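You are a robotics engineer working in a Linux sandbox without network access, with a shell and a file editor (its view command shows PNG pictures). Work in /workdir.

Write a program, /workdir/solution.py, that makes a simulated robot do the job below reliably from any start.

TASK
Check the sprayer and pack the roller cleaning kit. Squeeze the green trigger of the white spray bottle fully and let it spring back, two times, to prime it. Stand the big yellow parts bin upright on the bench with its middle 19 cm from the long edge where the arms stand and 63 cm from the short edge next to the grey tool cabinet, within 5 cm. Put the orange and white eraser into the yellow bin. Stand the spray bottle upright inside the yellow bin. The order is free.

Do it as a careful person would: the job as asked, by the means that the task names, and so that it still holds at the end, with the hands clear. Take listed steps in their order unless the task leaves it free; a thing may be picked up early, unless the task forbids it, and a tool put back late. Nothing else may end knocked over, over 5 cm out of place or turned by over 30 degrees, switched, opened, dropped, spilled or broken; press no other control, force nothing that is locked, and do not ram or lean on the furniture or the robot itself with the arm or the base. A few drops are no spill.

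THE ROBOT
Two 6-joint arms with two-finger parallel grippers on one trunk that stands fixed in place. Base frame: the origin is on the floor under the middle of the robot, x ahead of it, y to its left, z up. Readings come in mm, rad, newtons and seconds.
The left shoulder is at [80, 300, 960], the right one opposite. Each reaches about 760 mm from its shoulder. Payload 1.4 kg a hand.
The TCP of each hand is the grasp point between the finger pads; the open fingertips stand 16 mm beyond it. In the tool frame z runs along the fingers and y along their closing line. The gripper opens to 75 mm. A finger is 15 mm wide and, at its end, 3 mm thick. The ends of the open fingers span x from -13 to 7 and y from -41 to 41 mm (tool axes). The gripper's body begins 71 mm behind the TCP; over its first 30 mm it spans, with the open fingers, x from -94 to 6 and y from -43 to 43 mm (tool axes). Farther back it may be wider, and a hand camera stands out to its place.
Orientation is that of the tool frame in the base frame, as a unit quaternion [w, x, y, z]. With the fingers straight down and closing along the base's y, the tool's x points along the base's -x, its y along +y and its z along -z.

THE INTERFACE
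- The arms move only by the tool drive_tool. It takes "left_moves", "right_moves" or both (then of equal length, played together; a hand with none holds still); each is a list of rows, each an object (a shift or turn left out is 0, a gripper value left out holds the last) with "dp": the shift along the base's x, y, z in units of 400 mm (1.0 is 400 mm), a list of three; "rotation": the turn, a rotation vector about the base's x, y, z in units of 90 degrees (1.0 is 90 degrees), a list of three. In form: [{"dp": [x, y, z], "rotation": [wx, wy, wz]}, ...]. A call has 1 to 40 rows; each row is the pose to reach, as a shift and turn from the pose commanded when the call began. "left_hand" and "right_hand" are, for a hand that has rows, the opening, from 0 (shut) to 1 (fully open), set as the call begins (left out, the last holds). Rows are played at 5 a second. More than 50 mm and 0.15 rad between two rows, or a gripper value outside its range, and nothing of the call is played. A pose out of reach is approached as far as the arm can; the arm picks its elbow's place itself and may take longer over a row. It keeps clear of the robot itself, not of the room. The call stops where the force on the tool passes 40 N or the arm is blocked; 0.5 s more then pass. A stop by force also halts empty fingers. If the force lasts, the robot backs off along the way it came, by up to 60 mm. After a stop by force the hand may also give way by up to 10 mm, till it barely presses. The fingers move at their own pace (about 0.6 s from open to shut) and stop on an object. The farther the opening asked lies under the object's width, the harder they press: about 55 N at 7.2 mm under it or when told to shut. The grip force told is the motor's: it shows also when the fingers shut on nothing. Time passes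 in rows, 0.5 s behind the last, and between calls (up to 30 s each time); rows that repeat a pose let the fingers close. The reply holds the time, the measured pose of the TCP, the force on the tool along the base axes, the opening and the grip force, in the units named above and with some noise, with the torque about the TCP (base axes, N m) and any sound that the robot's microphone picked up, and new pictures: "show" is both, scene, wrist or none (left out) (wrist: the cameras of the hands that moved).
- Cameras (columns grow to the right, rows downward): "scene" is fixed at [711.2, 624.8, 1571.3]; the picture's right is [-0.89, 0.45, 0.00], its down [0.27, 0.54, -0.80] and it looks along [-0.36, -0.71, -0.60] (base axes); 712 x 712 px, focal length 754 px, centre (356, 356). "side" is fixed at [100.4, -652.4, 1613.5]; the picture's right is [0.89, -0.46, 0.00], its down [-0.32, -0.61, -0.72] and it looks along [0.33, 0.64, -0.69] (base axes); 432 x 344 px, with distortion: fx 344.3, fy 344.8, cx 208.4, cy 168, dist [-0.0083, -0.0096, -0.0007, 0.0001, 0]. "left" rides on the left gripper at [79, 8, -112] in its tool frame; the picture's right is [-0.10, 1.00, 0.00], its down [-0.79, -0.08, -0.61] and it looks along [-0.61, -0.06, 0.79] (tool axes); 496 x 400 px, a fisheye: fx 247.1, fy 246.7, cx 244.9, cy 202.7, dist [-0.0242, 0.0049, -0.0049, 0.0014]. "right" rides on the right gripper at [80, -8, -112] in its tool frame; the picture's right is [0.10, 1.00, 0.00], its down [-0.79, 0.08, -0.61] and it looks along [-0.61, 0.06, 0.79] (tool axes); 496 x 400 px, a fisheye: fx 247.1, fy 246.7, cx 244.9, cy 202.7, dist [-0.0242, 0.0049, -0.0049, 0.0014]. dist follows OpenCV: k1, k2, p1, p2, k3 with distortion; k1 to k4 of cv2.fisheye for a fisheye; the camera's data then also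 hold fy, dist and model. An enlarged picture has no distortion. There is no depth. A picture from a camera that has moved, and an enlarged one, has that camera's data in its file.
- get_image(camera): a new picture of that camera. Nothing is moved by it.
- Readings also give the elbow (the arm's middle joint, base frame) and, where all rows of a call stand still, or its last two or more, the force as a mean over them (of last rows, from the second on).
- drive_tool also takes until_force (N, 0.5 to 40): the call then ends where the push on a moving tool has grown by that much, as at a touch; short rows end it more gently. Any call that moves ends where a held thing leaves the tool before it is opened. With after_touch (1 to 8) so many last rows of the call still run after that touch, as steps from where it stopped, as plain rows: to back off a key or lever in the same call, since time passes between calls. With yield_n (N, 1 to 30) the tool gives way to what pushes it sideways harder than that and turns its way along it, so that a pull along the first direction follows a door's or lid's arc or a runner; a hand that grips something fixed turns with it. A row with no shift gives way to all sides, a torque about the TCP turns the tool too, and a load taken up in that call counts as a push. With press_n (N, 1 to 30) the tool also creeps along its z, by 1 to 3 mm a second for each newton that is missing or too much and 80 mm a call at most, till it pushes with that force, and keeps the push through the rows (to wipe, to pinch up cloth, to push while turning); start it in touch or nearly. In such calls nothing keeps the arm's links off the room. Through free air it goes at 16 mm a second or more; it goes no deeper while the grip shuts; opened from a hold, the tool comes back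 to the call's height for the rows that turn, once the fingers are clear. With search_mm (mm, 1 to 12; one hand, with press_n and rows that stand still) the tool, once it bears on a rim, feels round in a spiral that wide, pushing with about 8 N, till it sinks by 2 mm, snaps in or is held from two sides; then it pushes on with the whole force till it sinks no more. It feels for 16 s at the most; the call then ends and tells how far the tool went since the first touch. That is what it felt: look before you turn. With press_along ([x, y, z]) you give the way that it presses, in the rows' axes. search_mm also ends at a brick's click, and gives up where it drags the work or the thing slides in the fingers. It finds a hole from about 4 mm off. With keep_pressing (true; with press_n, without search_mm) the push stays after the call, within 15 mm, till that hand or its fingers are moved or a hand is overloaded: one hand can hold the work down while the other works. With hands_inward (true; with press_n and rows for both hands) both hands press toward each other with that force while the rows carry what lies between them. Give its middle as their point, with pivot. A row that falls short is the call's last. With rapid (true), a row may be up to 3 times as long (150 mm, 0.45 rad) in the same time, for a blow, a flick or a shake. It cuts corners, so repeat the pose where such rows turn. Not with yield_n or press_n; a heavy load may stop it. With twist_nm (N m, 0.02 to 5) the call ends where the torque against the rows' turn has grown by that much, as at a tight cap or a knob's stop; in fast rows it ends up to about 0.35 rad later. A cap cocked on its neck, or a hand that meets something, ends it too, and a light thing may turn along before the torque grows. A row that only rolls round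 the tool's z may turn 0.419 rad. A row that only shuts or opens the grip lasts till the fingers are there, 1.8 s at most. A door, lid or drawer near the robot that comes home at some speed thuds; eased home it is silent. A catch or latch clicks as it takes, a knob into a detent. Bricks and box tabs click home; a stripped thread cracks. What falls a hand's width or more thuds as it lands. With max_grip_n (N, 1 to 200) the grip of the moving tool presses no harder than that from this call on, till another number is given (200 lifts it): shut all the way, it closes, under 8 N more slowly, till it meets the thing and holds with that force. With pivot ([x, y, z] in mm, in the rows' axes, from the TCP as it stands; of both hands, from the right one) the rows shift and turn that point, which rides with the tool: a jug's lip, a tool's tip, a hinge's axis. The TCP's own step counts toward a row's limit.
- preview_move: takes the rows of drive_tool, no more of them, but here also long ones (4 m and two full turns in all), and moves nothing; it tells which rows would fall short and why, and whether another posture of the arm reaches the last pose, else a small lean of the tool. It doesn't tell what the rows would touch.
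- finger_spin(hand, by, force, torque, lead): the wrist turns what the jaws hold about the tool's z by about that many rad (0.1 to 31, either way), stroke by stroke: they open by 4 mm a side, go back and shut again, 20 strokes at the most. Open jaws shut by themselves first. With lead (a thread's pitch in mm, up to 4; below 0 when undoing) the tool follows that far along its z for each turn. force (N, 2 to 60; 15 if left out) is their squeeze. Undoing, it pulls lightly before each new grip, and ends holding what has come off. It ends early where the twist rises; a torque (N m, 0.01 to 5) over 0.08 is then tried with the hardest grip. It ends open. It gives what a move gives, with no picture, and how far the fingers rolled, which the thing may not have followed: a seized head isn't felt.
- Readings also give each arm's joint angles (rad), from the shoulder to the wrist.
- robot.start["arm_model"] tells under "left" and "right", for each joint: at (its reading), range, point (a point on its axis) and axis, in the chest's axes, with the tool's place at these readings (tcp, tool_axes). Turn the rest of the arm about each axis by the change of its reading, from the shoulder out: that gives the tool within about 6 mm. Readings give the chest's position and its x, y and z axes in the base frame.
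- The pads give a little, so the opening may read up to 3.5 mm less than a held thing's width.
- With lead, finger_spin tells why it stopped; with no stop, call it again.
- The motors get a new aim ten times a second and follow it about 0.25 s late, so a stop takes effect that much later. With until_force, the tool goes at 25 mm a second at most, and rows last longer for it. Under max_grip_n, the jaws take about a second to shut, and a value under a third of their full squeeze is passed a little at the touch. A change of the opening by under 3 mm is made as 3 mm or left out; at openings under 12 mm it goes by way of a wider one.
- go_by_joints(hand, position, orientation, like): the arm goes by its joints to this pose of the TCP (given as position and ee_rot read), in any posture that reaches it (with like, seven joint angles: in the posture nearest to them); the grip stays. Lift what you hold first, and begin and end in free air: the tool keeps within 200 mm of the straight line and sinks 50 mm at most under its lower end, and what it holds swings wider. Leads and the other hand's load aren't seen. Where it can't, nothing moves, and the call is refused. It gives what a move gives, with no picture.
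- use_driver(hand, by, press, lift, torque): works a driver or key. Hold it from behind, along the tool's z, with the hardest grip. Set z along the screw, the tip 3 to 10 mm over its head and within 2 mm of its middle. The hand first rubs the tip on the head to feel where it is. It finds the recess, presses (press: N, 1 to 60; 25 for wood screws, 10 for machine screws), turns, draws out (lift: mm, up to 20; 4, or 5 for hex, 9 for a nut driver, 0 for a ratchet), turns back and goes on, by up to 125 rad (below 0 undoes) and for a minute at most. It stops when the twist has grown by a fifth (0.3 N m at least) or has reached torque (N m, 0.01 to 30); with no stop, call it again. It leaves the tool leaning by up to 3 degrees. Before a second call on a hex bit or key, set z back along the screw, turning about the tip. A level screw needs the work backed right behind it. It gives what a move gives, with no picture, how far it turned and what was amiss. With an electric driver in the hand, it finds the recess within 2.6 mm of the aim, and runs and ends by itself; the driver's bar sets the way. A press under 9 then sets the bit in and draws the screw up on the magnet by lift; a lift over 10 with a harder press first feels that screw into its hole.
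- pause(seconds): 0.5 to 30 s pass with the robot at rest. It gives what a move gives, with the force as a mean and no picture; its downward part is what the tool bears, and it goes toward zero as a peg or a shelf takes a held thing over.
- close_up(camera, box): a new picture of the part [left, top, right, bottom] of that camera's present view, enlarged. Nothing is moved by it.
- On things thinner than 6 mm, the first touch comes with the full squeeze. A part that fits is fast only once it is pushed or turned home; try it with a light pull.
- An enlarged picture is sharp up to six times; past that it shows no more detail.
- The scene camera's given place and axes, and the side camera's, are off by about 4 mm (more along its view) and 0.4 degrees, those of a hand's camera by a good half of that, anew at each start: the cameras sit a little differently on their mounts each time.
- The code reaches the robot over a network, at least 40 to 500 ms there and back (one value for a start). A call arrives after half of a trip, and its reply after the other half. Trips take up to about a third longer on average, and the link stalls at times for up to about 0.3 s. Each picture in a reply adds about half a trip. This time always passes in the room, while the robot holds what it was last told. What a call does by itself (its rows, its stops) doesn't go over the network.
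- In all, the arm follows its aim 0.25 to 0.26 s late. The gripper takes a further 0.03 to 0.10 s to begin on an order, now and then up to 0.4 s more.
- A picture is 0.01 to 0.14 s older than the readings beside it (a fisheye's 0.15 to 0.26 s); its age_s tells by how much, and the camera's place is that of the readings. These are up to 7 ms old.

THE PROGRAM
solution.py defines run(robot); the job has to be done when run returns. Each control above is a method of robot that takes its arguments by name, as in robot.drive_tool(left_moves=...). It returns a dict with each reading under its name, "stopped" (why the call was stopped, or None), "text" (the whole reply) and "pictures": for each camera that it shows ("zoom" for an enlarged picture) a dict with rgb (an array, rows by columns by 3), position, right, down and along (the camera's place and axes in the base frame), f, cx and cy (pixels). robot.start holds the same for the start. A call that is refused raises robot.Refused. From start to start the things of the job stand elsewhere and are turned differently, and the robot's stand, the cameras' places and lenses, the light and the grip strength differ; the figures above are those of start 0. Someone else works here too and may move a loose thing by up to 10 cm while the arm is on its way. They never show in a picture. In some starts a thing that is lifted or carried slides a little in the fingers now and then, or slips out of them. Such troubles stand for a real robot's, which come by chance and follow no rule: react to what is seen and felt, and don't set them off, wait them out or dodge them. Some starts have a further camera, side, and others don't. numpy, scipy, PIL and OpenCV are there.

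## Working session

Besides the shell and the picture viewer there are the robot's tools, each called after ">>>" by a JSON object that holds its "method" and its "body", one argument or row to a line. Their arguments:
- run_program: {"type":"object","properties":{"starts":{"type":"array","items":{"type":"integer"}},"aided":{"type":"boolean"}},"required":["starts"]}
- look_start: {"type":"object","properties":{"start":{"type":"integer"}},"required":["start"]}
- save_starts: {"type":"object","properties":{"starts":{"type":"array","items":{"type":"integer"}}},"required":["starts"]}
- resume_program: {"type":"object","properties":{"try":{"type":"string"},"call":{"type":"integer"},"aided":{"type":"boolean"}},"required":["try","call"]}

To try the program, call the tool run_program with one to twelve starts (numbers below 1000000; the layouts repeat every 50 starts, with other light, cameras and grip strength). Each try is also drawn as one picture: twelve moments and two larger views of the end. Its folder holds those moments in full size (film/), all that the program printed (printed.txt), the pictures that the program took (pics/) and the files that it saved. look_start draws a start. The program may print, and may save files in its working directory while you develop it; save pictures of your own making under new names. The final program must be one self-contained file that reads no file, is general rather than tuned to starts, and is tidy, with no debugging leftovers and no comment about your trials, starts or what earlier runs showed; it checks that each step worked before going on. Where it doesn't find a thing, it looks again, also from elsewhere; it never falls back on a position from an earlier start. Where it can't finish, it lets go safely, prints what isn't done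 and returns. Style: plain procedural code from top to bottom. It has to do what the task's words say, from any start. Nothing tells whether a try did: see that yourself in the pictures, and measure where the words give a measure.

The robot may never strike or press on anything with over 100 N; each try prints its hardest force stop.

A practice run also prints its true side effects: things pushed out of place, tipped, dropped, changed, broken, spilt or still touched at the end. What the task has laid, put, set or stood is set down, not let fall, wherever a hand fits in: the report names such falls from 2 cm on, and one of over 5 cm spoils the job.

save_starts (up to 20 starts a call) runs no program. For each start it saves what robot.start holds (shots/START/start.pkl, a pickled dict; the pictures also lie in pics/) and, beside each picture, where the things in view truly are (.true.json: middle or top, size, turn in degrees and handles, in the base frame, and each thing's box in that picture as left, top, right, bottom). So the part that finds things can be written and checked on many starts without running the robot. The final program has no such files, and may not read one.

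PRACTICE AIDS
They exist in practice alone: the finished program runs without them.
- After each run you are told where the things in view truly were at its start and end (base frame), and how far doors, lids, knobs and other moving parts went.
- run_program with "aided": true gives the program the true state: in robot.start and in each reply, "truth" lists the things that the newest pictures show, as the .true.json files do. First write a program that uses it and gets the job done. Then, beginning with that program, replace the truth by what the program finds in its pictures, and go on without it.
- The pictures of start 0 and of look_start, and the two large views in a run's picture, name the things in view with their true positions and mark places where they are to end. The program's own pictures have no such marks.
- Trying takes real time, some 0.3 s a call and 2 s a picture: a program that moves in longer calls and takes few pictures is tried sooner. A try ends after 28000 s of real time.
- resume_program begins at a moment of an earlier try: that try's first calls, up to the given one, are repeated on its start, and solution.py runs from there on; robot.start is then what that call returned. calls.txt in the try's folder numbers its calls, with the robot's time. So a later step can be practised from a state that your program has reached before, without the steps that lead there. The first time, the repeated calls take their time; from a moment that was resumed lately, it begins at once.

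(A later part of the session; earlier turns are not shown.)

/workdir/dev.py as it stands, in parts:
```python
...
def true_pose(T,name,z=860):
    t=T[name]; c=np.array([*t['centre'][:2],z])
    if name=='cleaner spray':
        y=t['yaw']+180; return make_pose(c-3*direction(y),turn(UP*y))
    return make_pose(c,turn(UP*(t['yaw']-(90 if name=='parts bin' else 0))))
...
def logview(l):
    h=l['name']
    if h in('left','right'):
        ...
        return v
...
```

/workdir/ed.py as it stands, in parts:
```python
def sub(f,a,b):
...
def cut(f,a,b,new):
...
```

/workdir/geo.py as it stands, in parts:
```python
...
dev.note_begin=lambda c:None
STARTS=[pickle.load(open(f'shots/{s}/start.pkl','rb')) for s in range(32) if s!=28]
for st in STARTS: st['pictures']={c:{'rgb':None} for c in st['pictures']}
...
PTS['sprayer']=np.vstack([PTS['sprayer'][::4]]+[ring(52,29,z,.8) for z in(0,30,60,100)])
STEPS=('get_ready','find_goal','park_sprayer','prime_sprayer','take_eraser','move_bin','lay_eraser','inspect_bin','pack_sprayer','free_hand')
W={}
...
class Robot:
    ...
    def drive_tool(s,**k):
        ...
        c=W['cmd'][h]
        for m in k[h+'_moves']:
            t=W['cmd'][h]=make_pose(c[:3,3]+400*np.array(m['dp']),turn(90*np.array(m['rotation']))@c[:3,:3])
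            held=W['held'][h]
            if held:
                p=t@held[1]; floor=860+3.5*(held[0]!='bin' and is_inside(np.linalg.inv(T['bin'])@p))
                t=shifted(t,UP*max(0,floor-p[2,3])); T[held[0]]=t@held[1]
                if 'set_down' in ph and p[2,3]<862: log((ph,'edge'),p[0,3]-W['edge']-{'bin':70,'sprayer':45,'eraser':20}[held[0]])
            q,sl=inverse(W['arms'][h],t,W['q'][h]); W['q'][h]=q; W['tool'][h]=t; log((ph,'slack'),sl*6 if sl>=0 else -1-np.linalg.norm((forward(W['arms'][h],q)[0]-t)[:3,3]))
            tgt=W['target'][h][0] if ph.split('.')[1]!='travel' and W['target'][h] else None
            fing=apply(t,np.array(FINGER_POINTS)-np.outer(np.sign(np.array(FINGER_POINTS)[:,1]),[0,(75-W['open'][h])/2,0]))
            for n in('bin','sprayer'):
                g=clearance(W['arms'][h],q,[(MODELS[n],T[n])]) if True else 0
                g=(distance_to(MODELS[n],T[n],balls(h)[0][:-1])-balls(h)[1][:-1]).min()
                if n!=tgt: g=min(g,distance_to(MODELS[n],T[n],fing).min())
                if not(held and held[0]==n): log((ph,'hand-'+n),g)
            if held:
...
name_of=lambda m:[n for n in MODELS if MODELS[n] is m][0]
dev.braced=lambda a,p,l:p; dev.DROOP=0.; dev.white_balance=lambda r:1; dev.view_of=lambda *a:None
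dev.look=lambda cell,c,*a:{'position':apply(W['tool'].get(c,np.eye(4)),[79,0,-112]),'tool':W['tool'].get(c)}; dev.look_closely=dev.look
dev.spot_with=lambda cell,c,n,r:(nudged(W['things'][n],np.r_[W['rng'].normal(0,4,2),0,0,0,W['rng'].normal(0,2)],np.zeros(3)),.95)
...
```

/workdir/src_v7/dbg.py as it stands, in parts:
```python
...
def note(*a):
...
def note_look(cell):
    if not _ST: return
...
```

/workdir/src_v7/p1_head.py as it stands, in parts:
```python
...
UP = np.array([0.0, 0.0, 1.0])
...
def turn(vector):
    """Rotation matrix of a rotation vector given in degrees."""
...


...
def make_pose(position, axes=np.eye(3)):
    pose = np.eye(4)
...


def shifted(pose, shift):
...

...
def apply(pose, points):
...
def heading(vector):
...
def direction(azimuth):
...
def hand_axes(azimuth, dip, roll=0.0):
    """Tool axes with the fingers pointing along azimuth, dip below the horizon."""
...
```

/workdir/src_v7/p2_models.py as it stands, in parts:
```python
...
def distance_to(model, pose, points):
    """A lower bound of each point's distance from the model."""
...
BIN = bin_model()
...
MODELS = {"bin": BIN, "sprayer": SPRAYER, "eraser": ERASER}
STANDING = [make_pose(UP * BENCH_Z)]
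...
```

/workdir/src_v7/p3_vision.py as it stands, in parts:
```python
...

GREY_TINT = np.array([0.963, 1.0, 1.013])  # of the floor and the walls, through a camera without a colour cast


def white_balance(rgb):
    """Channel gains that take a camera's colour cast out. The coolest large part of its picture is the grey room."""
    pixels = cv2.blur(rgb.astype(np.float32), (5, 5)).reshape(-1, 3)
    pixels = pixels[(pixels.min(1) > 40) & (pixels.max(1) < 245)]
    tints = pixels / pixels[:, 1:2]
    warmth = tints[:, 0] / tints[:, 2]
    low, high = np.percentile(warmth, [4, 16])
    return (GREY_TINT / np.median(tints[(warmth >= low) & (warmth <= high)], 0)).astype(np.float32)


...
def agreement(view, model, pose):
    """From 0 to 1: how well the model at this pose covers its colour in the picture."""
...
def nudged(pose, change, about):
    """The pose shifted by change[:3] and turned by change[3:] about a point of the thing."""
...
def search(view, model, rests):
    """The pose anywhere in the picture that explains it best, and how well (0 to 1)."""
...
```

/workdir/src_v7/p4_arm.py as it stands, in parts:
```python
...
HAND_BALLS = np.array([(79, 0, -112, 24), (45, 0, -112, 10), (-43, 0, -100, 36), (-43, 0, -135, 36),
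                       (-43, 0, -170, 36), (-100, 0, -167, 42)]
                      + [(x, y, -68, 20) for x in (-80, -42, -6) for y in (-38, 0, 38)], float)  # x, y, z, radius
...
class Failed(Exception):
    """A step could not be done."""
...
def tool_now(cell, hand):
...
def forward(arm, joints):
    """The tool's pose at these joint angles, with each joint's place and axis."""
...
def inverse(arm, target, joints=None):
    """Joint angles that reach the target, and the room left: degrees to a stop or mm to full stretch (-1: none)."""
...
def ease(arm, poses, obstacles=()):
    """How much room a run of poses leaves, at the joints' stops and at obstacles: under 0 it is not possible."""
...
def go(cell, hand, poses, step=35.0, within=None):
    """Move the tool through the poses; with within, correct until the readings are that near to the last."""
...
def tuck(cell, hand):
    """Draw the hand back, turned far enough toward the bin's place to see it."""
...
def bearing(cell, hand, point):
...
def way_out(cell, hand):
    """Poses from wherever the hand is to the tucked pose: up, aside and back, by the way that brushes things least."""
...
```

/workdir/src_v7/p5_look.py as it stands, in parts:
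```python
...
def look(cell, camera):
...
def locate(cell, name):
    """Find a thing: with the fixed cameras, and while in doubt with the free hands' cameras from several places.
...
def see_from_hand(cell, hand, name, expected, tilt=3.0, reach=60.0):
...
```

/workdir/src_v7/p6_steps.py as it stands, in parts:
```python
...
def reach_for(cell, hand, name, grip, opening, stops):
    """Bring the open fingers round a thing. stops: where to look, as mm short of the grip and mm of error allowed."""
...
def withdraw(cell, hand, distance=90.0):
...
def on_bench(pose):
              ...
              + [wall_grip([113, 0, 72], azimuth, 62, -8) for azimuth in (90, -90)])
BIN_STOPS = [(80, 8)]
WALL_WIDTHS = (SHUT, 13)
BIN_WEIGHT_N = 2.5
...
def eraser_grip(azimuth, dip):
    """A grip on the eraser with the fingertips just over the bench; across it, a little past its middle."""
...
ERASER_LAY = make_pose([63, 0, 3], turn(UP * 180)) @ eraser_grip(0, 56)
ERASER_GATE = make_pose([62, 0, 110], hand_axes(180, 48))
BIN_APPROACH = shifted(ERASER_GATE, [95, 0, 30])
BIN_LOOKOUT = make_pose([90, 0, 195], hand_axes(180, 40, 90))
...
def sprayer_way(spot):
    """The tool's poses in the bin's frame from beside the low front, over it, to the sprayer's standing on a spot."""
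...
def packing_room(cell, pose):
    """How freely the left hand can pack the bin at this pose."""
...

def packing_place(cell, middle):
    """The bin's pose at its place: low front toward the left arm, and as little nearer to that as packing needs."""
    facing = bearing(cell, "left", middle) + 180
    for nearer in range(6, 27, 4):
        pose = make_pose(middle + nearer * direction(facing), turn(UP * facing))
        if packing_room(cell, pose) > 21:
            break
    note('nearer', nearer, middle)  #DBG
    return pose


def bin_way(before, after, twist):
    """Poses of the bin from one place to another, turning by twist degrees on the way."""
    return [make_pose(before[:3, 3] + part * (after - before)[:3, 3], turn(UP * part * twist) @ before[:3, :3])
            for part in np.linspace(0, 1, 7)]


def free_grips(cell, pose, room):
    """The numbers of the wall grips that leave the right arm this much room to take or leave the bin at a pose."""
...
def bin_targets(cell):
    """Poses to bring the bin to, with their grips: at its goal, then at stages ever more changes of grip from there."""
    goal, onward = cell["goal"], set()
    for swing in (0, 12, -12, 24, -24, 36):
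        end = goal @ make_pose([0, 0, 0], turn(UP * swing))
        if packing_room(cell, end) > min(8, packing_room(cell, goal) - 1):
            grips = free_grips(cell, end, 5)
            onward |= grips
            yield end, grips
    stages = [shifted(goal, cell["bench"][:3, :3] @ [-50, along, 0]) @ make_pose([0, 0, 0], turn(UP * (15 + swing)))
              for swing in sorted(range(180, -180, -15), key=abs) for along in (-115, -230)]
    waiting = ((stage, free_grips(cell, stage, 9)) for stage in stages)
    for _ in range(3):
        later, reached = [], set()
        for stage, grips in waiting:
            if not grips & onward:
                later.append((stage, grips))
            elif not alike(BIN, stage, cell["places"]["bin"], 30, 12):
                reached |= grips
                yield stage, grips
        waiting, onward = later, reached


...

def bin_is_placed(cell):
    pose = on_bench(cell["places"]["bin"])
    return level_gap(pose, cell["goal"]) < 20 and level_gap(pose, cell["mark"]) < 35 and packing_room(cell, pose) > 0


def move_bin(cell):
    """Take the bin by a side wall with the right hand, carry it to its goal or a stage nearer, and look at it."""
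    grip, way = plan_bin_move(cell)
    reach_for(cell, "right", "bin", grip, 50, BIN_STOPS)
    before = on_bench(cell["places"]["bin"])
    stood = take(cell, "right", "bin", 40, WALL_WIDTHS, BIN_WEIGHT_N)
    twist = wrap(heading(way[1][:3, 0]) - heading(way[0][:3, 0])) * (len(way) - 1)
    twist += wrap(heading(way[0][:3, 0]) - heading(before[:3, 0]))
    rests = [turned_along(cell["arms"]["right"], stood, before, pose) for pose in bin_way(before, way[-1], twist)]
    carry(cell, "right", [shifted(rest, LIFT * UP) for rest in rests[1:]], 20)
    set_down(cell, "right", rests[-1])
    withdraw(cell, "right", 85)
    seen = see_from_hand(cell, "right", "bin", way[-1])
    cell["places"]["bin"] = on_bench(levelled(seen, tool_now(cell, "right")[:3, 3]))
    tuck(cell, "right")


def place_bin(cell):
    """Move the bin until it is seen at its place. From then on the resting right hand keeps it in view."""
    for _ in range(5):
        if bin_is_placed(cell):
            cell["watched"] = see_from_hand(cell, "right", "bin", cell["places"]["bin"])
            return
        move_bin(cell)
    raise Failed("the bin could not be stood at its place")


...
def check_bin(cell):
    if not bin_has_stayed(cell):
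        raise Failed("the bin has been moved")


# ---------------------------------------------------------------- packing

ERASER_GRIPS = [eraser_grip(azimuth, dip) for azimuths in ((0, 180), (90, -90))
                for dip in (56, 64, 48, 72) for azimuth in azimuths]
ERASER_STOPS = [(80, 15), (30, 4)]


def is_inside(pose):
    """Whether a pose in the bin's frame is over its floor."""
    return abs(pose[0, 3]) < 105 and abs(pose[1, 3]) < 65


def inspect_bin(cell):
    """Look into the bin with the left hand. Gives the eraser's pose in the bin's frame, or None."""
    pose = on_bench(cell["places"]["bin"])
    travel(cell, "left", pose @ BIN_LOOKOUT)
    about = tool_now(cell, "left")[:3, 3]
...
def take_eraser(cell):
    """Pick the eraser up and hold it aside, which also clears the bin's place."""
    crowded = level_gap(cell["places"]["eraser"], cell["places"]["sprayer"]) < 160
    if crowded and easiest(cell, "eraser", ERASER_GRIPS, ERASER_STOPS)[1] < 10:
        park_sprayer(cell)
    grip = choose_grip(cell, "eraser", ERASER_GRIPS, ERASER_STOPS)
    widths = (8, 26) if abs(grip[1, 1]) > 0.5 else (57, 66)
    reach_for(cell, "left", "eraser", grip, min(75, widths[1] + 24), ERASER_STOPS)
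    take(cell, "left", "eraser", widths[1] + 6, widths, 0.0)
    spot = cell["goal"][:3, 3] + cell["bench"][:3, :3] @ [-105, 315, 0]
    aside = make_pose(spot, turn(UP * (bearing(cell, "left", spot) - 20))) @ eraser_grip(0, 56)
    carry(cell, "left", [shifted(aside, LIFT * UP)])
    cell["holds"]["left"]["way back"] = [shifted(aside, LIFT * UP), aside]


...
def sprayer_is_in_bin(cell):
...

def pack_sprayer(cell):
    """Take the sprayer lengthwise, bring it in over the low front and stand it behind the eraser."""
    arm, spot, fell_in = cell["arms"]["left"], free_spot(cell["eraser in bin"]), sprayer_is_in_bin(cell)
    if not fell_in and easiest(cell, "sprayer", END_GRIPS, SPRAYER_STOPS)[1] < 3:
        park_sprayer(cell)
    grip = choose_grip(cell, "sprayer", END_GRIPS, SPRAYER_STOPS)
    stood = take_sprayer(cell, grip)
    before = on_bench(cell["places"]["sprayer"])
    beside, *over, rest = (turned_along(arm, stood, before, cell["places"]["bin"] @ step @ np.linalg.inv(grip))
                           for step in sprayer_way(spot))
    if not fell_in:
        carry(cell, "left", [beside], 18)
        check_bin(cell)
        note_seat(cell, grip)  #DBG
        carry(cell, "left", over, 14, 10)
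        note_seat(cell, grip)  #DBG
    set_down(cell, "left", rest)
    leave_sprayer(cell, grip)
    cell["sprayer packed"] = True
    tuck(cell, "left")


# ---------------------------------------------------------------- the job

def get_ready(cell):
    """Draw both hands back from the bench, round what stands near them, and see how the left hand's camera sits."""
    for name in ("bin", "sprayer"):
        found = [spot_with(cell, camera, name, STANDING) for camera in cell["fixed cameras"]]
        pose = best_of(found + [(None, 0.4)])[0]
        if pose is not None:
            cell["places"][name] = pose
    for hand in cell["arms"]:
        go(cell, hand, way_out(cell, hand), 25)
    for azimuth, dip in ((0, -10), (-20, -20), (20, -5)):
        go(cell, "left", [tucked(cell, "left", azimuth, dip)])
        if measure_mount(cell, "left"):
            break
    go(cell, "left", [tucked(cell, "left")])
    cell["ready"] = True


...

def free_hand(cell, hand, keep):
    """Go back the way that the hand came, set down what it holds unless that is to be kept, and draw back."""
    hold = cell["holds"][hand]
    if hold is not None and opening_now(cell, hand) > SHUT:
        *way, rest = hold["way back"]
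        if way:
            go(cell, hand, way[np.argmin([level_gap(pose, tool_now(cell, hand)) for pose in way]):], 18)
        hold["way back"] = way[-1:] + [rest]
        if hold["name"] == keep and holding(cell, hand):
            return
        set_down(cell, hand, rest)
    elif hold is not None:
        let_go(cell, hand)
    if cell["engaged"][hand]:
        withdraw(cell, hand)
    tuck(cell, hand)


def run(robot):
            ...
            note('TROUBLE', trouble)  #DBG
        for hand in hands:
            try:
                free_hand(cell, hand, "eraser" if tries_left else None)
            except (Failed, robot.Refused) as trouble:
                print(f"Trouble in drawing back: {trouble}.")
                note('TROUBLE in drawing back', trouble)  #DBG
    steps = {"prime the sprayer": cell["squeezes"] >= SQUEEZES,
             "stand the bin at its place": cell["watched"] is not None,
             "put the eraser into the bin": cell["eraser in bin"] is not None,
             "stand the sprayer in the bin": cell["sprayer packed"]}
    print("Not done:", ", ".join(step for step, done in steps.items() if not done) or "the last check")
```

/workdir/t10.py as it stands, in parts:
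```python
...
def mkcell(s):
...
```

View /workdir/v/m46.png

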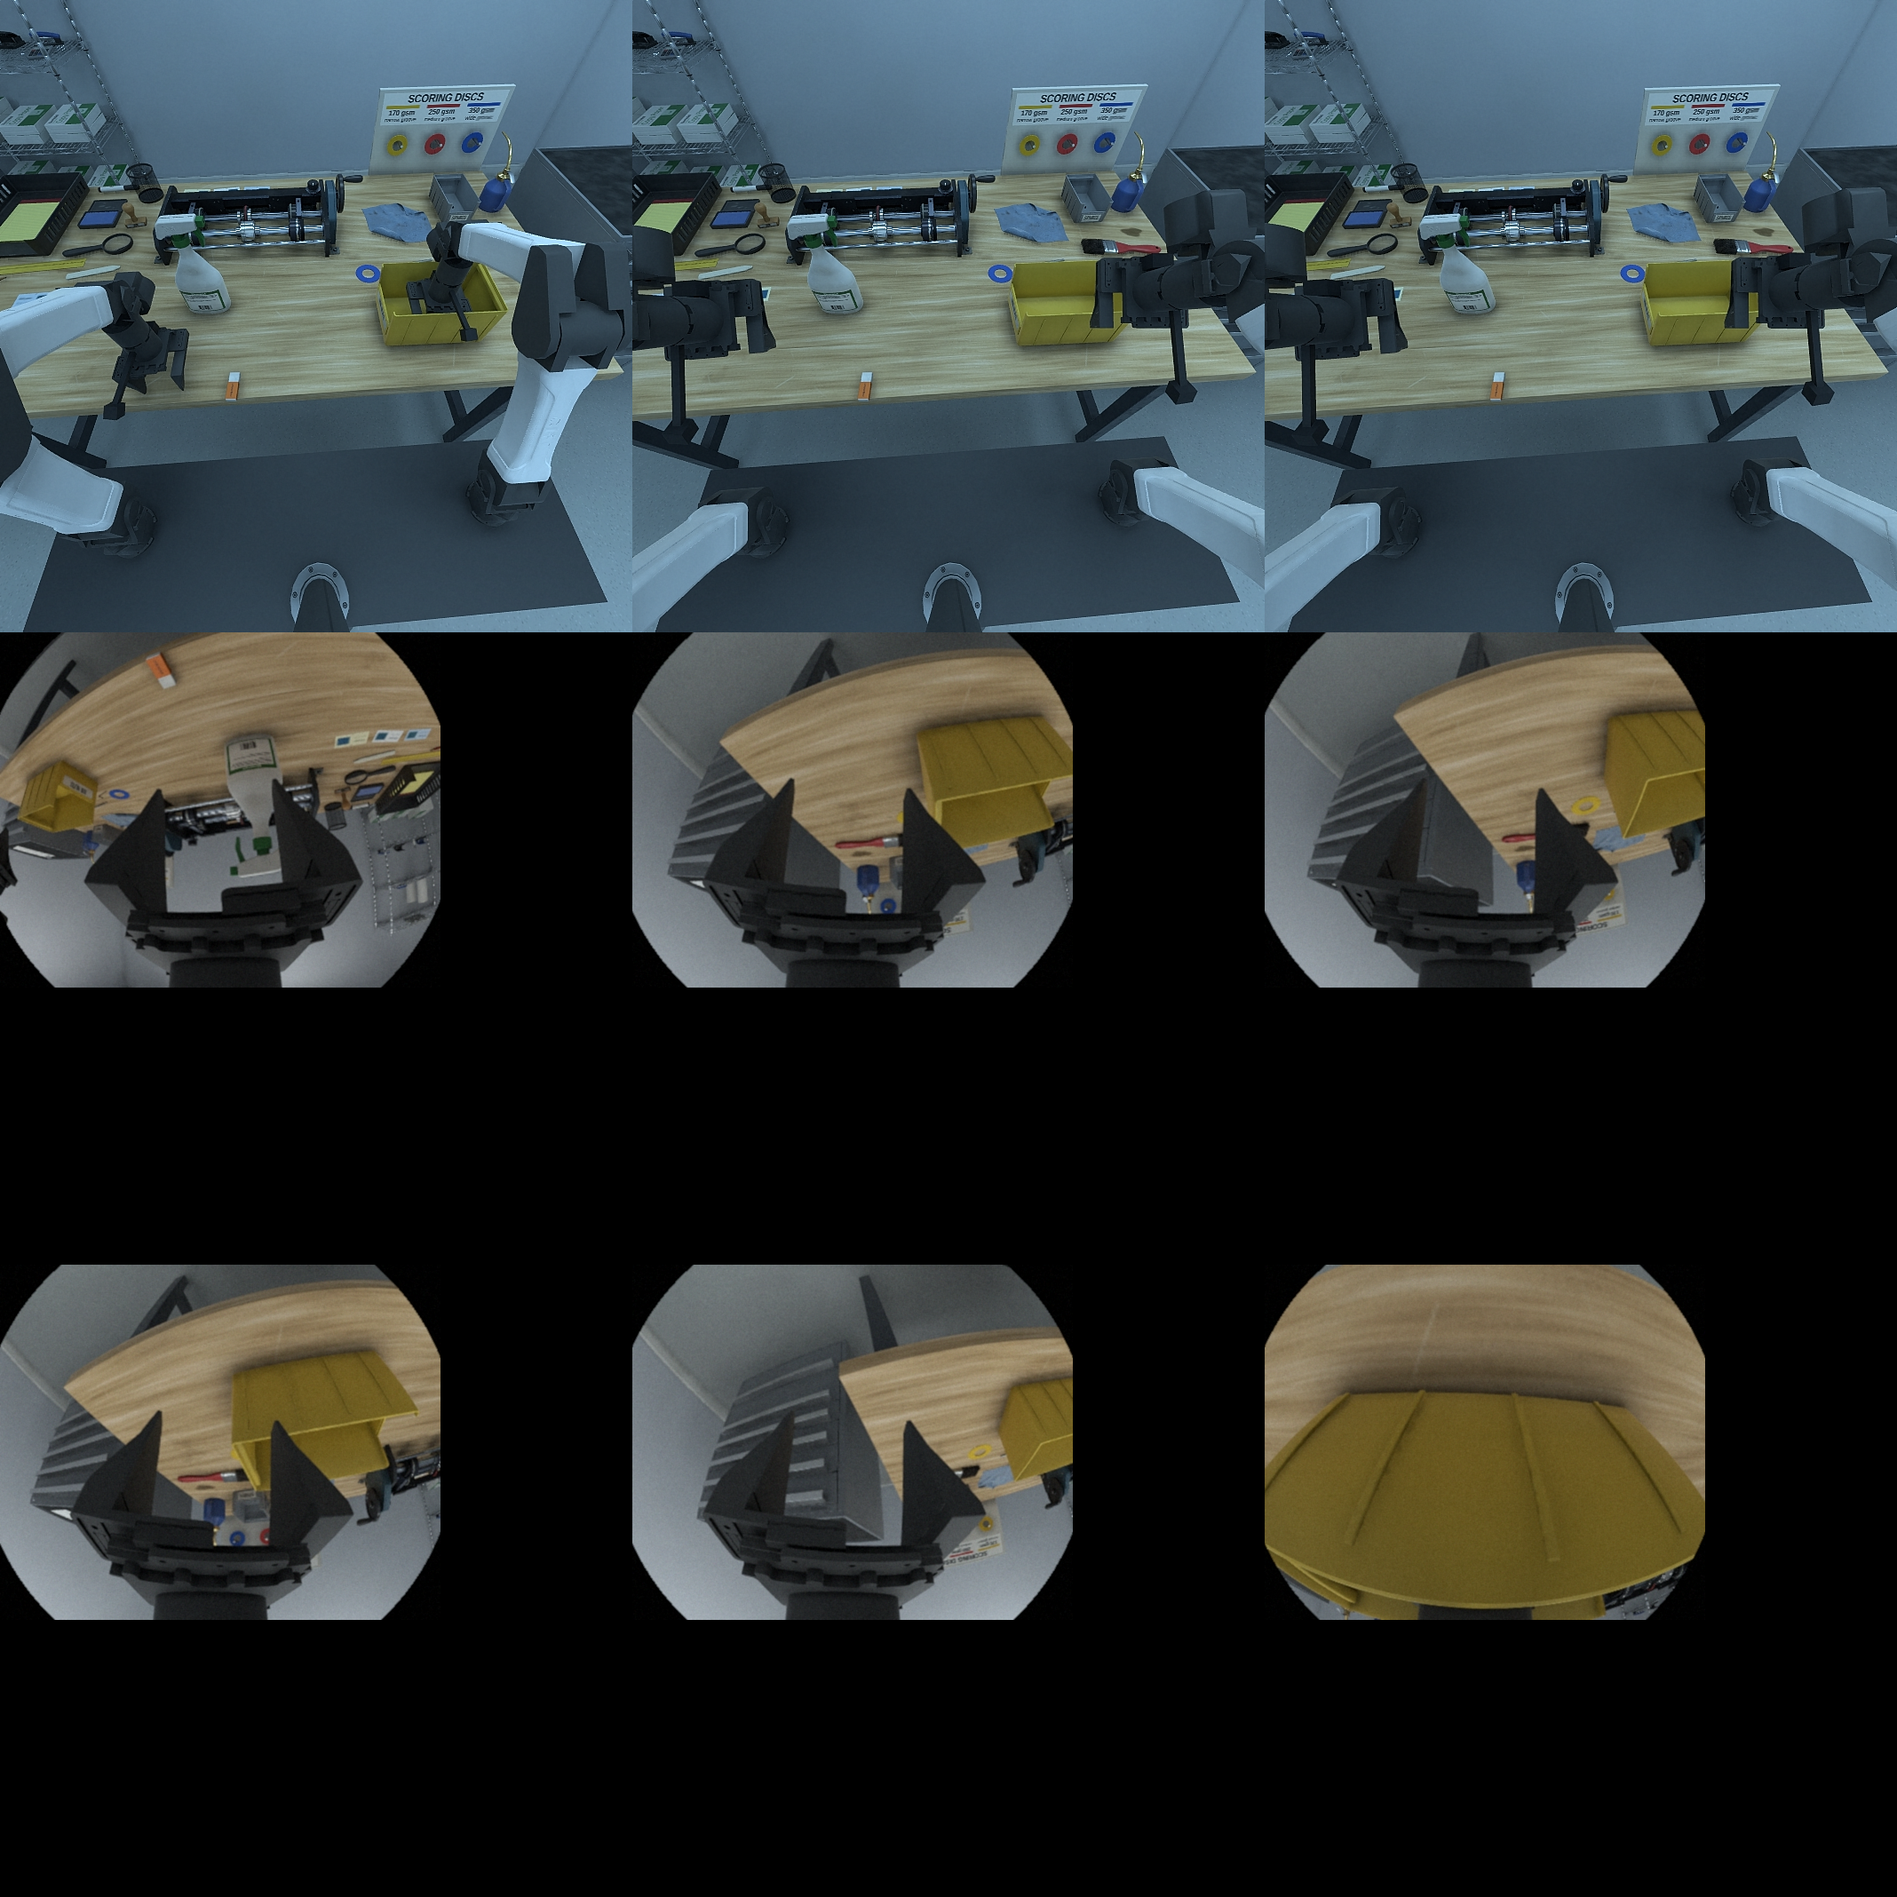

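```bash
cd /workdir; cat runs/031_start46/pics/017_right.json | head -c 900; echo; cat > t62.py <<'E'
from t10 import *
np.set_printoptions(precision=2)
def rgb(f): return cv2.imread(f)[:,:,::-1]
for d in sorted(glob.glob('runs/03[01]_*')):
    out=d[5:]
    for c in('left','right','scene'):
        fs=sorted(glob.glob(f'{d}/pics/*_{c}.png'))
        G=np.array([white_balance(rgb(f)) for f in fs[:12]])[:,[0,2]]
        out+=f' | {c[0]} start {G[0]} next {G[1]} med {np.median(G,0)}'
    print(out)
E
python3 t62.py
```

```text
{"position": [179.4, -444.3, 1115.7], "right": [0.2928, 0.9555, -0.0363], "down": [0.5186, -0.1268, 0.8455], "along": [0.8033, -0.2664, -0.5326], "f": 247.1, "cx": 244.9, "cy": 202.7, "fy": 246.7, "dist": [-0.0242, 0.0049, -0.0049, 0.0014], "model": "fisheye", "age_s": 0.162}
030_start32 | l start [0.96 1.08] next [0.96 1.04] med [0.96 1.04] | r start [0.96 1.09] next [0.96 1.05] med [0.97 1.06] | s start [0.99 1.03] next [0.99 1.03] med [0.99 1.03]
030_start33 | l start [0.99 0.98] next [0.99 0.95] med [0.99 0.95] | r start [1.01 0.99] next [1.01 0.97] med [1.01 0.97] | s start [1.06 0.95] next [1.06 0.95] med [1.06 0.95]
030_start34 | l start [1.05 0.96] next [1.06 0.93] med [1.05 0.93] | r start [1.06 0.96] next [1.06 0.93] med [1.06 0.94] | s start [1.09 0.89] next [1.09 0.89] med [1.09 0.89]
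030_start35 | l start [0.97 1.06] next [0.97 1.01] med [0.97 1.01] | r start [0.95 1.08] next [0.95 1.04] med [0.95 1.04] | s start [0.99 1.  ] next [0.99 1.  ] med [0.99 1.  ]
030_start36 | l start [1.05 0.95] next [1.05 0.93] med [1.05 0.93] | r start [1.01 0.98] next [1.01 0.95] med [1.01 0.95] | s start [0.99 0.96] next [0.99 0.96] med [1.   0.96]
030_start37 | l start [1.03 0.97] next [1.03 0.96] med [1.03 0.96] | r start [1.02 0.97] next [1.02 0.96] med [1.02 0.96] | s start [1.03 0.96] next [1.03 0.96] med [1.03 0.96]
030_start38 | l start [0.98 0.97] next [0.98 0.94] med [0.98 0.94] | r start [1.05 0.95] next [1.05 0.92] med [1.06 0.92] | s start [0.99 0.96] next [0.99 0.96] med [0.99 0.96]
030_start39 | l start [1.   0.96] next [1.   0.95] med [1.   0.95] | r start [1.05 0.95] next [1.04 0.95] med [1.05 0.96] | s start [1.08 0.93] next [1.08 0.93] med [1.07 0.93]
030_start40 | l start [0.99 0.99] next [1.   0.96] med [1.   0.96] | r start [1.02 0.97] next [1.02 0.96] med [1.02 0.96] | s start [0.98 0.98] next [0.98 0.98] med [0.98 0.98]
030_start41 | l start [0.94 1.07] next [0.94 1.06] med [0.94 1.06] | r start [0.98 1.05] next [0.97 1.04] med [0.98 1.05] | s start [0.96 1.07] next [0.96 1.07] med [0.96 1.07]
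031_start42 | l start [1.   0.98] next [1.   0.96] med [1.   0.96] | r start [1.02 0.97] next [1.03 0.94] med [1.03 0.94] | s start [1.01 0.94] next [1.01 0.95] med [1.01 0.94]Traceback (most recent call last):
  File "/workdir/t62.py", line 9, in <module>
    out+=f' | {c[0]} start {G[0]} next {G[1]} med {np.median(G,0)}'
                                        ~^^^
IndexError: index 1 is out of bounds for axis 0 with size 1
```

```bash
cd /workdir; sed -i 's/{G\[1\]}/{G[min(1,len(G)-1)]}/' t62.py; python3 t62.py | tail -7; cat > t63.py <<'E'
from t10 import *
import dev
cell=mkcell(43); A=cell['arms']
print('goal',cell['goal'][:3,3],heading(cell['goal'][:3,0]),'true',cell['true'])
for near_ in range(0,50,5):
    f=bearing(cell,'left',np.r_[cell['true'],860])+180
    p=make_pose(np.r_[cell['true'],860]+near_*direction(f),turn(UP*f))
    ways = (sprayer_way((-55, 0)),sprayer_way((-40, 0)),sprayer_way((-20, 0)), [BIN_LOOKOUT], [BIN_APPROACH, ERASER_GATE, ERASER_LAY])
    print(near_,[round(ease(A['left'],[p@s for s in w])) for w in ways],sorted(free_grips(cell,p,5)))
for x,y,yaw in((658,-71,148),):
    p=make_pose([x,y,860],turn(UP*yaw)); print(packing_room(cell,p))
E
python3 t63.py; ls runs/031_start43/pics | wc -l
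```

```text
031_start43 | l start [0.98 1.08] next [0.98 1.08] med [0.98 1.08] | r start [0.95 1.12] next [0.95 1.09] med [0.95 1.09] | s start [1.03 1.01] next [1.03 1.01] med [1.03 1.01]
031_start44 | l start [1.   1.06] next [0.99 1.02] med [1.   1.02] | r start [0.98 1.07] next [0.98 1.03] med [0.98 1.04] | s start [0.92 1.1 ] next [0.92 1.1 ] med [0.92 1.1 ]
031_start45 | l start [1.02 0.99] next [1.02 0.96] med [1.02 0.96] | r start [0.99 1.03] next [0.99 1.  ] med [0.99 1.  ] | s start [1.01 1.01] next [1.01 1.01] med [1.01 1.02]
031_start46 | l start [1.01 1.  ] next [1.01 0.97] med [1.01 0.97] | r start [0.87 1.28] next [1.03 0.96] med [1.03 0.96] | s start [1.32 0.84] next [1.32 0.84] med [1.32 0.84]
031_start47 | l start [1.03 0.94] next [1.02 0.92] med [1.02 0.92] | r start [0.99 0.95] next [0.99 0.94] med [0.99 0.94] | s start [0.94 0.95] next [0.94 0.95] med [0.94 0.95]
031_start48 | l start [0.98 1.  ] next [0.98 0.97] med [0.98 0.97] | r start [1.01 1.01] next [1.01 0.98] med [1.01 0.98] | s start [0.99 0.99] next [0.99 0.99] med [0.99 0.99]
031_start49 | l start [1.   0.99] next [1.   0.99] med [1.   0.99] | r start [1.   0.96] next [0.99 0.96] med [1.   0.96] | s start [1.01 0.96] next [1.01 0.96] med [1.01 0.96]
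goal [647.8 -56.5 860. ] 148.75391912261253 true [670. -70.]
0 [-1, -1, 8, 26, -1] [11]
5 [-1, -1, 13, 31, -1] [11]
10 [-1, -1, 17, 31, -1] [11]
15 [-1, 4, 22, 31, -1] [11]
20 [-1, 8, 27, 31, -1] [11]
25 [-1, 13, 31, 31, -1] [11]
30 [4, 17, 36, 31, -1] [11]
35 [8, 22, 40, 32, -1] [11]
40 [13, 26, 45, 32, -1] [11]
45 [17, 31, 45, 32, 3] [11]
-1.0
368
```

```bash
cd /workdir; cat > t64.py <<'E'
from t10 import *
cell=mkcell(43); arm=cell['arms']['left']
print(np.degrees(arm['range']).T); t,p,a=forward(arm,arm['at']); print(p, t[:3,3]); print(np.linalg.norm(p[[2,3]]-p[[1,2]],axis=1))
sh=arm['points'][0]*[1,1,0]
def at(d): return make_pose(sh+d*direction(-32)+860*UP,turn(UP*148))
for d in range(600,740,15):
    p=at(d); out=[]
    for s in (BIN_APPROACH,ERASER_GATE,ERASER_LAY,BIN_LOOKOUT):
        q,sl=inverse(arm,p@s); out.append(round(sl))
    print(d,out,[[round(inverse(arm,p@s)[1]) for s in sprayer_way((x,0))] for x in(-55,-25)])
print('lay at x / dip: hand gap to bin, max distance')
for x in (75,63,50,30):
  for dip in (44,48,52,56,60):
    lay=make_pose([x, 0, 3], turn(UP * 180)) @ eraser_grip(0, dip)
    g=(distance_to(BIN,np.eye(4),apply(lay,HAND_BALLS[:,:3]))-HAND_BALLS[:,3]).min()
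    print(x,dip,round(g),max(d for d in range(500,800,5) if inverse(arm,at(d)@lay)[1]>8),end=' | ')
  print()
print('gate')
for x,z in ((62,110),(80,110),(62,95),(80,95),(100,110)):
  for dip in (36,42,48):
    lay=make_pose([x, 0, z], hand_axes(180, dip))
    g=(distance_to(BIN,np.eye(4),apply(lay,HAND_BALLS[:,:3]))-HAND_BALLS[:,3]).min()
    print(x,z,dip,round(g),max(d for d in range(500,800,5) if inverse(arm,at(d)@lay)[1]>8),end=' | ')
  print()
E
python3 t64.py
```

```text
[[-148.  -88.    2.  -88.    2. -118.]
 [ 173.  118.  175.   88.  178.  118.]]
[[  60.   300.1  919. ]
 [  80.   300.2  959.9]
 [ 198.3  300.9 1195.9]
 [ 440.7  302.2 1126.4]
 [ 480.5  302.5 1052.5]
 [ 441.1  302.4 1017.1]] [397.6 303.  885.9]
[264.  252.2]
600 [57, 56, 57, 32] [[34, 52, 66, 76, 68, 59], [34, 52, 66, 76, 65, 55]]
615 [56, 53, 53, 32] [[36, 54, 69, 77, 66, 61], [36, 54, 69, 77, 67, 57]]
630 [55, 43, 39, 32] [[38, 57, 72, 78, 52, 63], [38, 57, 72, 78, 68, 59]]
645 [54, 30, 25, 32] [[41, 59, 75, 75, 39, 57], [41, 59, 75, 75, 66, 61]]
660 [53, 17, 11, 32] [[43, 61, 75, 66, 25, 42], [43, 61, 75, 66, 52, 63]]
675 [51, 3, -1, 32] [[46, 64, 76, 53, 11, 28], [46, 64, 76, 53, 39, 57]]
690 [49, -1, -1, 31] [[49, 67, 76, 41, -1, 14], [49, 67, 76, 41, 25, 42]]
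705 [46, -1, -1, 31] [[52, 70, 77, 29, -1, -1], [52, 70, 77, 29, 11, 28]]
720 [33, -1, -1, 21] [[55, 73, 77, 16, -1, -1], [55, 73, 77, 16, -1, 14]]
735 [20, -1, -1, 8] [[57, 75, 70, 4, -1, -1], [57, 75, 70, 4, -1, -1]]
lay at x / dip: hand gap to bin, max distance
75 44 -18 725 | 75 48 -14 710 | 75 52 -11 690 | 75 56 -9 670 | 75 60 -5 655 | 
63 44 -12 715 | 63 48 -8 695 | 63 52 -3 680 | 63 56 2 660 | 63 60 7 640 | 
50 44 1 700 | 50 48 5 685 | 50 52 10 665 | 50 56 12 645 | 50 60 13 630 | 
30 44 12 680 | 30 48 9 665 | 30 52 5 645 | 30 56 9 625 | 30 60 9 610 | 
gate
62 110 36 10 720 | 62 110 42 15 695 | 62 110 48 20 665 | 
80 110 36 10 740 | 80 110 42 15 715 | 80 110 48 20 685 | 
62 95 36 6 725 | 62 95 42 6 700 | 62 95 48 6 675 | 
80 95 36 6 745 | 80 95 42 6 720 | 80 95 48 6 690 | 
100 110 36 14 760 | 100 110 42 15 735 | 100 110 48 20 705 | 
```

```bash
cd /workdir; cat > t65.py <<'E'
from t10 import *
import collections
np.set_printoptions(precision=2)
S=collections.defaultdict(list)
for d in sorted(glob.glob('runs/029_*')+glob.glob('runs/022_*')):
    L=pickle.load(open(d+'/log.pkl','rb')); G={}
    for l in L:
        h=l['name']
        if h in('left','right') and h not in G and l['pic'].get('model')=='fisheye' and l['r'][h+'_position'][0]<330 and l['r'][h+'_position'][2]>1040: G[h]=white_balance(l['pic']['rgb'])
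    for l in L:
        h=l['name']
        if h not in G or not l['fits']: continue
        name,pose,score=l['fits'][-1]
        if pose is None or score<0.4: continue
        a=agreement(logview(l),MODELS[name],pose); b=agreement(logview(dict(l,gains=G[h])),MODELS[name],pose)
        S[name].append((a,b))
    print(d,{h:G[h]/[l for l in L if l['name']==h][0]['gains'] for h in G})
for n,v in S.items():
    v=np.array(v); print(n,len(v),'mean',v.mean(0),'p5',np.percentile(v,5,axis=0),'worst change',np.sort(v[:,1]-v[:,0])[[0,1,2,-1]])
E
OMP_NUM_THREADS=1 python3 t65.py
```

```text
runs/022_start20 {'right': array([1.  , 1.  , 0.99], dtype=float32)}
runs/022_start212 {'right': array([1.01, 1.  , 0.96], dtype=float32)}
runs/022_start24 {'right': array([1., 1., 1.], dtype=float32)}
runs/022_start25 {'right': array([1.01, 1.  , 0.96], dtype=float32), 'left': array([1.01, 1.  , 0.96], dtype=float32)}
runs/022_start29 {'right': array([1.01, 1.  , 0.96], dtype=float32)}
runs/022_start73 {'right': array([0.99, 1.  , 1.  ], dtype=float32)}
runs/029_start120 {'right': array([1.  , 1.  , 0.99], dtype=float32)}
runs/029_start256 {'right': array([1.01, 1.  , 0.98], dtype=float32)}
runs/029_start262 {'right': array([1.01, 1.  , 0.98], dtype=float32)}
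runs/029_start266 {'right': array([1., 1., 1.], dtype=float32)}
runs/029_start275 {'right': array([1.01, 1.  , 0.97], dtype=float32)}
runs/029_start277 {'right': array([1.  , 1.  , 0.97], dtype=float32)}
runs/029_start281 {'right': array([1.01, 1.  , 0.96], dtype=float32)}
runs/029_start70 {'right': array([1.  , 1.  , 0.99], dtype=float32)}
bin 173 mean [0.96 0.96] p5 [0.9 0.9] worst change [-0.01 -0.   -0.    0.01]
sprayer 26 mean [0.89 0.87] p5 [0.82 0.79] worst change [-0.09 -0.07 -0.05  0.  ]
eraser 4 mean [0.95 0.95] p5 [0.93 0.93] worst change [-0.01 -0.   -0.    0.01]
```

```bash
cd /workdir; cat ed.py; cat > t66.py <<'E'
# bin fit in the last fixed-camera pictures (bottle inside)
from t10 import *
for d in sorted(glob.glob('runs/029_*')+glob.glob('runs/022_*')):
    L=pickle.load(open(d+'/log.pkl','rb'))
    l=[l for l in L if l['name']in('scene',) and l['pic']['rgb'].shape[0]==712 and abs(l['pic']['cx']-356)<1 and l['pic']['f']<1200 and l['pic']['f']==L[0]['pic']['f']][-1]
    v=logview(l); p,s=search(v,BIN,STANDING); t=true_pose(l['truth'],'parts bin')
    print(d,round(s,2),(p-t)[:2,3],round(heading(p[:3,0])-heading(t[:3,0])))
E
OMP_NUM_THREADS=1 python3 t66.py
```

```text
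def sub(f,a,b):
    f='/workdir/src/'+f; s=open(f).read(); assert s.count(a)==1,(f,a,s.count(a)); open(f,'w').write(s.replace(a,b))
def cut(f,a,b,new):
    f='/workdir/src/'+f; s=open(f).read(); assert s.count(a)==1,(f,a,s.count(a)); i=s.index(a); j=len(s) if b is None else s.index(b,i+1); open(f,'w').write(s[:i]+new+s[j:])
runs/022_start20 0.72 [-3.6  1.9] 0
runs/022_start212 0.71 [ 4.2 -4.1] 0
runs/022_start24 0.8 [-9.3  0.1] 0
runs/022_start25 0.94 [6.9 0.5] 1
runs/022_start29 0.68 [14.8 11.3] -180
runs/022_start73 0.68 [-7.   4.2] 0
runs/029_start120 0.79 [ -0.4 -10.7] 0
runs/029_start256 0.7 [ 4.5 -0.1] 1
runs/029_start262 0.76 [ 6.7 -3.4] 0
runs/029_start266 0.75 [-5.3 -4.2] -1
runs/029_start275 0.77 [-6.1  4.2] 0
runs/029_start277 0.81 [2.6 6.2] 0
runs/029_start281 0.67 [-1.   0.1] -1
runs/029_start70 0.79 [-4.1 -2.9] 1
```

```bash
cd /workdir; cat > /tmp/e1.py <<'E'
import sys; sys.path.insert(0,'/workdir')
from ed import *
sub('p3_vision.py','''GREY_TINT = np.array([0.963, 1.0, 1.013])  # of the floor and the walls, through a camera without a colour cast


def white_balance(rgb):''','''ROOM_TINT = np.array([0.963, 1.0, 1.013])  # of floor and walls, through a camera without a colour cast
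WALL_TINT = np.array([0.958, 1.0, 1.04])  # of the wall behind the bench


def white_balance(rgb, grey=ROOM_TINT):''')
sub('p3_vision.py','return (GREY_TINT / np.median','return (grey / np.median')
f='p6_steps.py'
sub(f,'''    """Draw both hands back from the bench, round what stands near them, and see how the left hand's camera sits."""''',
'''    """Draw both hands back from the bench, round what stands near them, and calibrate their cameras."""''')
sub(f,'''        go(cell, hand, way_out(cell, hand), 25)
''','''        go(cell, hand, way_out(cell, hand), 25)
        cell["gains"][hand] = white_balance(look(cell, hand)["rgb"], WALL_TINT)
''')
cut(f,'def packing_place(','def bin_way(','''def packing_place(cell, middle):
    """The bin's pose for packing: low front toward the left arm, and as little nearer to that as its reach needs."""
    facing = bearing(cell, "left", middle) + 180
    for nearer in range(6, 120, 4):
        pose = make_pose(middle + nearer * direction(facing), turn(UP * facing))
        if nearer > np.linalg.norm(middle - cell["arms"]["left"]["points"][0]) - 600 or packing_room(cell, pose) > 21:
            break
    note('nearer', nearer, middle)  #DBG
    return pose


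def mark_from(cell, pose):
    """Where the bin's middle has to end, in the frame of a pose."""
    return apply(np.linalg.inv(pose), cell["mark"][:3, 3])


''')
sub(f,'''        end = goal @ make_pose([0, 0, 0], turn(UP * swing))
''','''        end = nudged(goal, np.r_[np.zeros(5), swing], mark_from(cell, goal))
''')
sub(f,'''    stages = [shifted(goal, cell["bench"][:3, :3] @ [-50, along, 0]) @ make_pose([0, 0, 0], turn(UP * (15 + swing)))
              for swing in sorted(range(180, -180, -15), key=abs) for along in (-115, -230)]''',
'''    stages = [make_pose(apply(cell["mark"], [-55, along, 0]), turn(UP * (15 + swing)) @ goal[:3, :3])
              for swing in sorted(range(180, -180, -15), key=abs) for along in (-112, -227)]''')
cut(f,'def bin_is_placed(','def move_bin(','''def bin_is_placed(cell):
    """Whether the bin stands between its goal and its mark, and the left hand can pack it there."""
    pose = on_bench(cell["places"]["bin"])
    x, y, _ = mark_from(cell, pose)
    in_line = np.hypot(x - np.clip(x, mark_from(cell, cell["goal"])[0], 0), y) < 20
    return in_line and (cell["sprayer packed"] or packing_room(cell, pose) > 0)


''')
sub(f,'''            cell["watched"] = see_from_hand(cell, "right", "bin", cell["places"]["bin"])
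            return''','''            cell["watched"] = see_from_hand(cell, "right", "bin", cell["places"]["bin"])
            cell["way to mark"] = (cell["mark"] - on_bench(cell["places"]["bin"]))[:3, 3]
            return''')
sub(f,'''        raise Failed("the bin has been moved")
''','''        raise Failed("the bin has been moved")


def bin_is_on_mark(cell):
    return cell["watched"] is not None and np.linalg.norm(cell["way to mark"]) < 27


def slide_bin(cell):
    """Push the packed bin by its low front, with the open left hand, the rest of the way to its mark."""
    before, way = cell["places"]["bin"], cell["way to mark"]
    reach_for(cell, "left", "bin", FRONT_PUSH, 75, BIN_STOPS)
    go(cell, "left", [shifted(tool_now(cell, "left"), way)], 4, 6)
    withdraw(cell, "left")
    tuck(cell, "left")
    seen = see_from_hand(cell, "right", "bin", shifted(cell["watched"], way))
    moved = (seen - cell["watched"])[:3, 3] * (1 - UP)
    note('slid', moved, 'of', way)  #DBG
    cell["places"]["bin"], cell["watched"], cell["way to mark"] = shifted(before, moved), seen, way - moved
''')
sub(f,'''BIN_STOPS = [(80, 8)]
''','''FRONT_PUSH = make_pose([131, 0, 47], hand_axes(180, 35))
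BIN_STOPS = [(80, 8)]
''')
sub(f,'''    spot = cell["goal"][:3, 3] + cell["bench"][:3, :3] @ [-105, 315, 0]
''','''    spot = apply(cell["mark"], [-110, 318, 0])
''')
cut(f,'''        pack_sprayer(cell)
        locate(cell, "sprayer")''','''def free_hand''','''        pack_sprayer(cell)
        locate(cell, "sprayer")
    check_packing(cell)
    if not bin_is_on_mark(cell):
        slide_bin(cell)
        locate(cell, "sprayer")
        check_packing(cell)
    if not bin_is_on_mark(cell):
        raise Failed("the bin is short of its mark")
    note_look(cell)  #DBG


''')
sub(f,'''    cell["sprayer packed"] = True
    tuck(cell, "left")
''','''    cell["sprayer packed"] = True
    tuck(cell, "left")


def check_packing(cell):
    check_bin(cell)
    if not sprayer_is_in_bin(cell):
        cell["sprayer packed"] = False
        raise Failed("the sprayer does not stand in the bin")
''')
sub(f,'''"stand the bin at its place": cell["watched"] is not None,''','''"stand the bin at its place": bin_is_on_mark(cell),''')
E
python3 /tmp/e1.py; grep -n GREY_TINT src/* *.py | grep -v "final_v\|solution\|sol_dbg" ; python3 - <<'E'
s=open('/workdir/geo.py').read()
s=s.replace("for s in range(32) if s!=28","for s in range(50) if s!=28")
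s=s.replace("'pack_sprayer','free_hand')","'pack_sprayer','slide_bin','free_hand')")
s=s.replace("dev.white_balance=lambda r:1","dev.white_balance=lambda r,*a:1")
s=s.replace("dev.look=lambda cell,c,*a:{","dev.look=lambda cell,c,*a:{'rgb':0,")
s=s.replace("""            q,sl=inverse(W['arms'][h],t,W['q'][h])""","""            if ph.startswith('slide_bin') and not ph.endswith('travel'):
                x=apply(np.linalg.inv(T['bin']),t[:3,3])[0]
                if x<131 and ph=='slide_bin.':
                    d=(t-W['tool'][h])[:3,3]*(1-UP)
                    for n in T: T[n]=shifted(T[n],d)
            q,sl=inverse(W['arms'][h],t,W['q'][h])""")
i=s.index('STANDS='); j=s.index('\n',i)
s=s[:i]+"STANDS=eval(os.environ.get('STANDS','[(x,y) for x in (410,460,510,560,610) for y in (50,100,150,200,250)]'))"+s[j:]
open('/workdir/geo.py','w').write(s)
E
time OMP_NUM_THREADS=1 python3 geo.py real
```

```text
100020 (610, 250) b(576,-207,-2) s(591,281,180) e(627,194,-24) ['Not done: stand the bin at its place, put the eraser into th', 'Trouble: no way was found to move the bin.', 'Trouble: the bin could not be stood at its place.']
100040 (610, 250) b(577,-252,3) s(655,239,-34) e(534,293,3) ['Not done: stand the bin at its place, put the eraser into th', 'Trouble: the bin could not be stood at its place.']
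miss max by stand {(410, 150): 7, (460, 100): 6, (460, 150): 11, (460, 200): 18, (510, 100): 17, (510, 150): 15, (510, 200): 8, (610, 150): 5, (610, 250): 240}
bin grips [ 0 25 21  0  0  1  0  0  0  0  0  0  0  0  0  0  0  0  0  0  0  0  0  0  0  0  0  0  0  0  0  0  0  0  0  0  0  0  0  0  0  0  0  0  0  1  0  0  0  0  1] sprayer grips [ 0  0  4 45] eraser grips [ 0 49] 
get_ready. hand-bin n<12: 11/49 med 18: 1@46(410,150) 3@2(510,100) 5@34(510,200)
get_ready. hand-sprayer n<12: 2/49 med 48: 2@24(460,150) 4@20(610,250)
slide_bin. hand-bin n<12: 1/1 med 7: 7@43(610,150)
slide_bin.reach_for hand-bin n<12: 1/1 med 7: 7@43(610,150)
slide_bin.withdraw hand-bin n<12: 1/1 med 10: 10@43(610,150)
real	7m43.154s
user	13m30.711s
sys	0m0.560s
```

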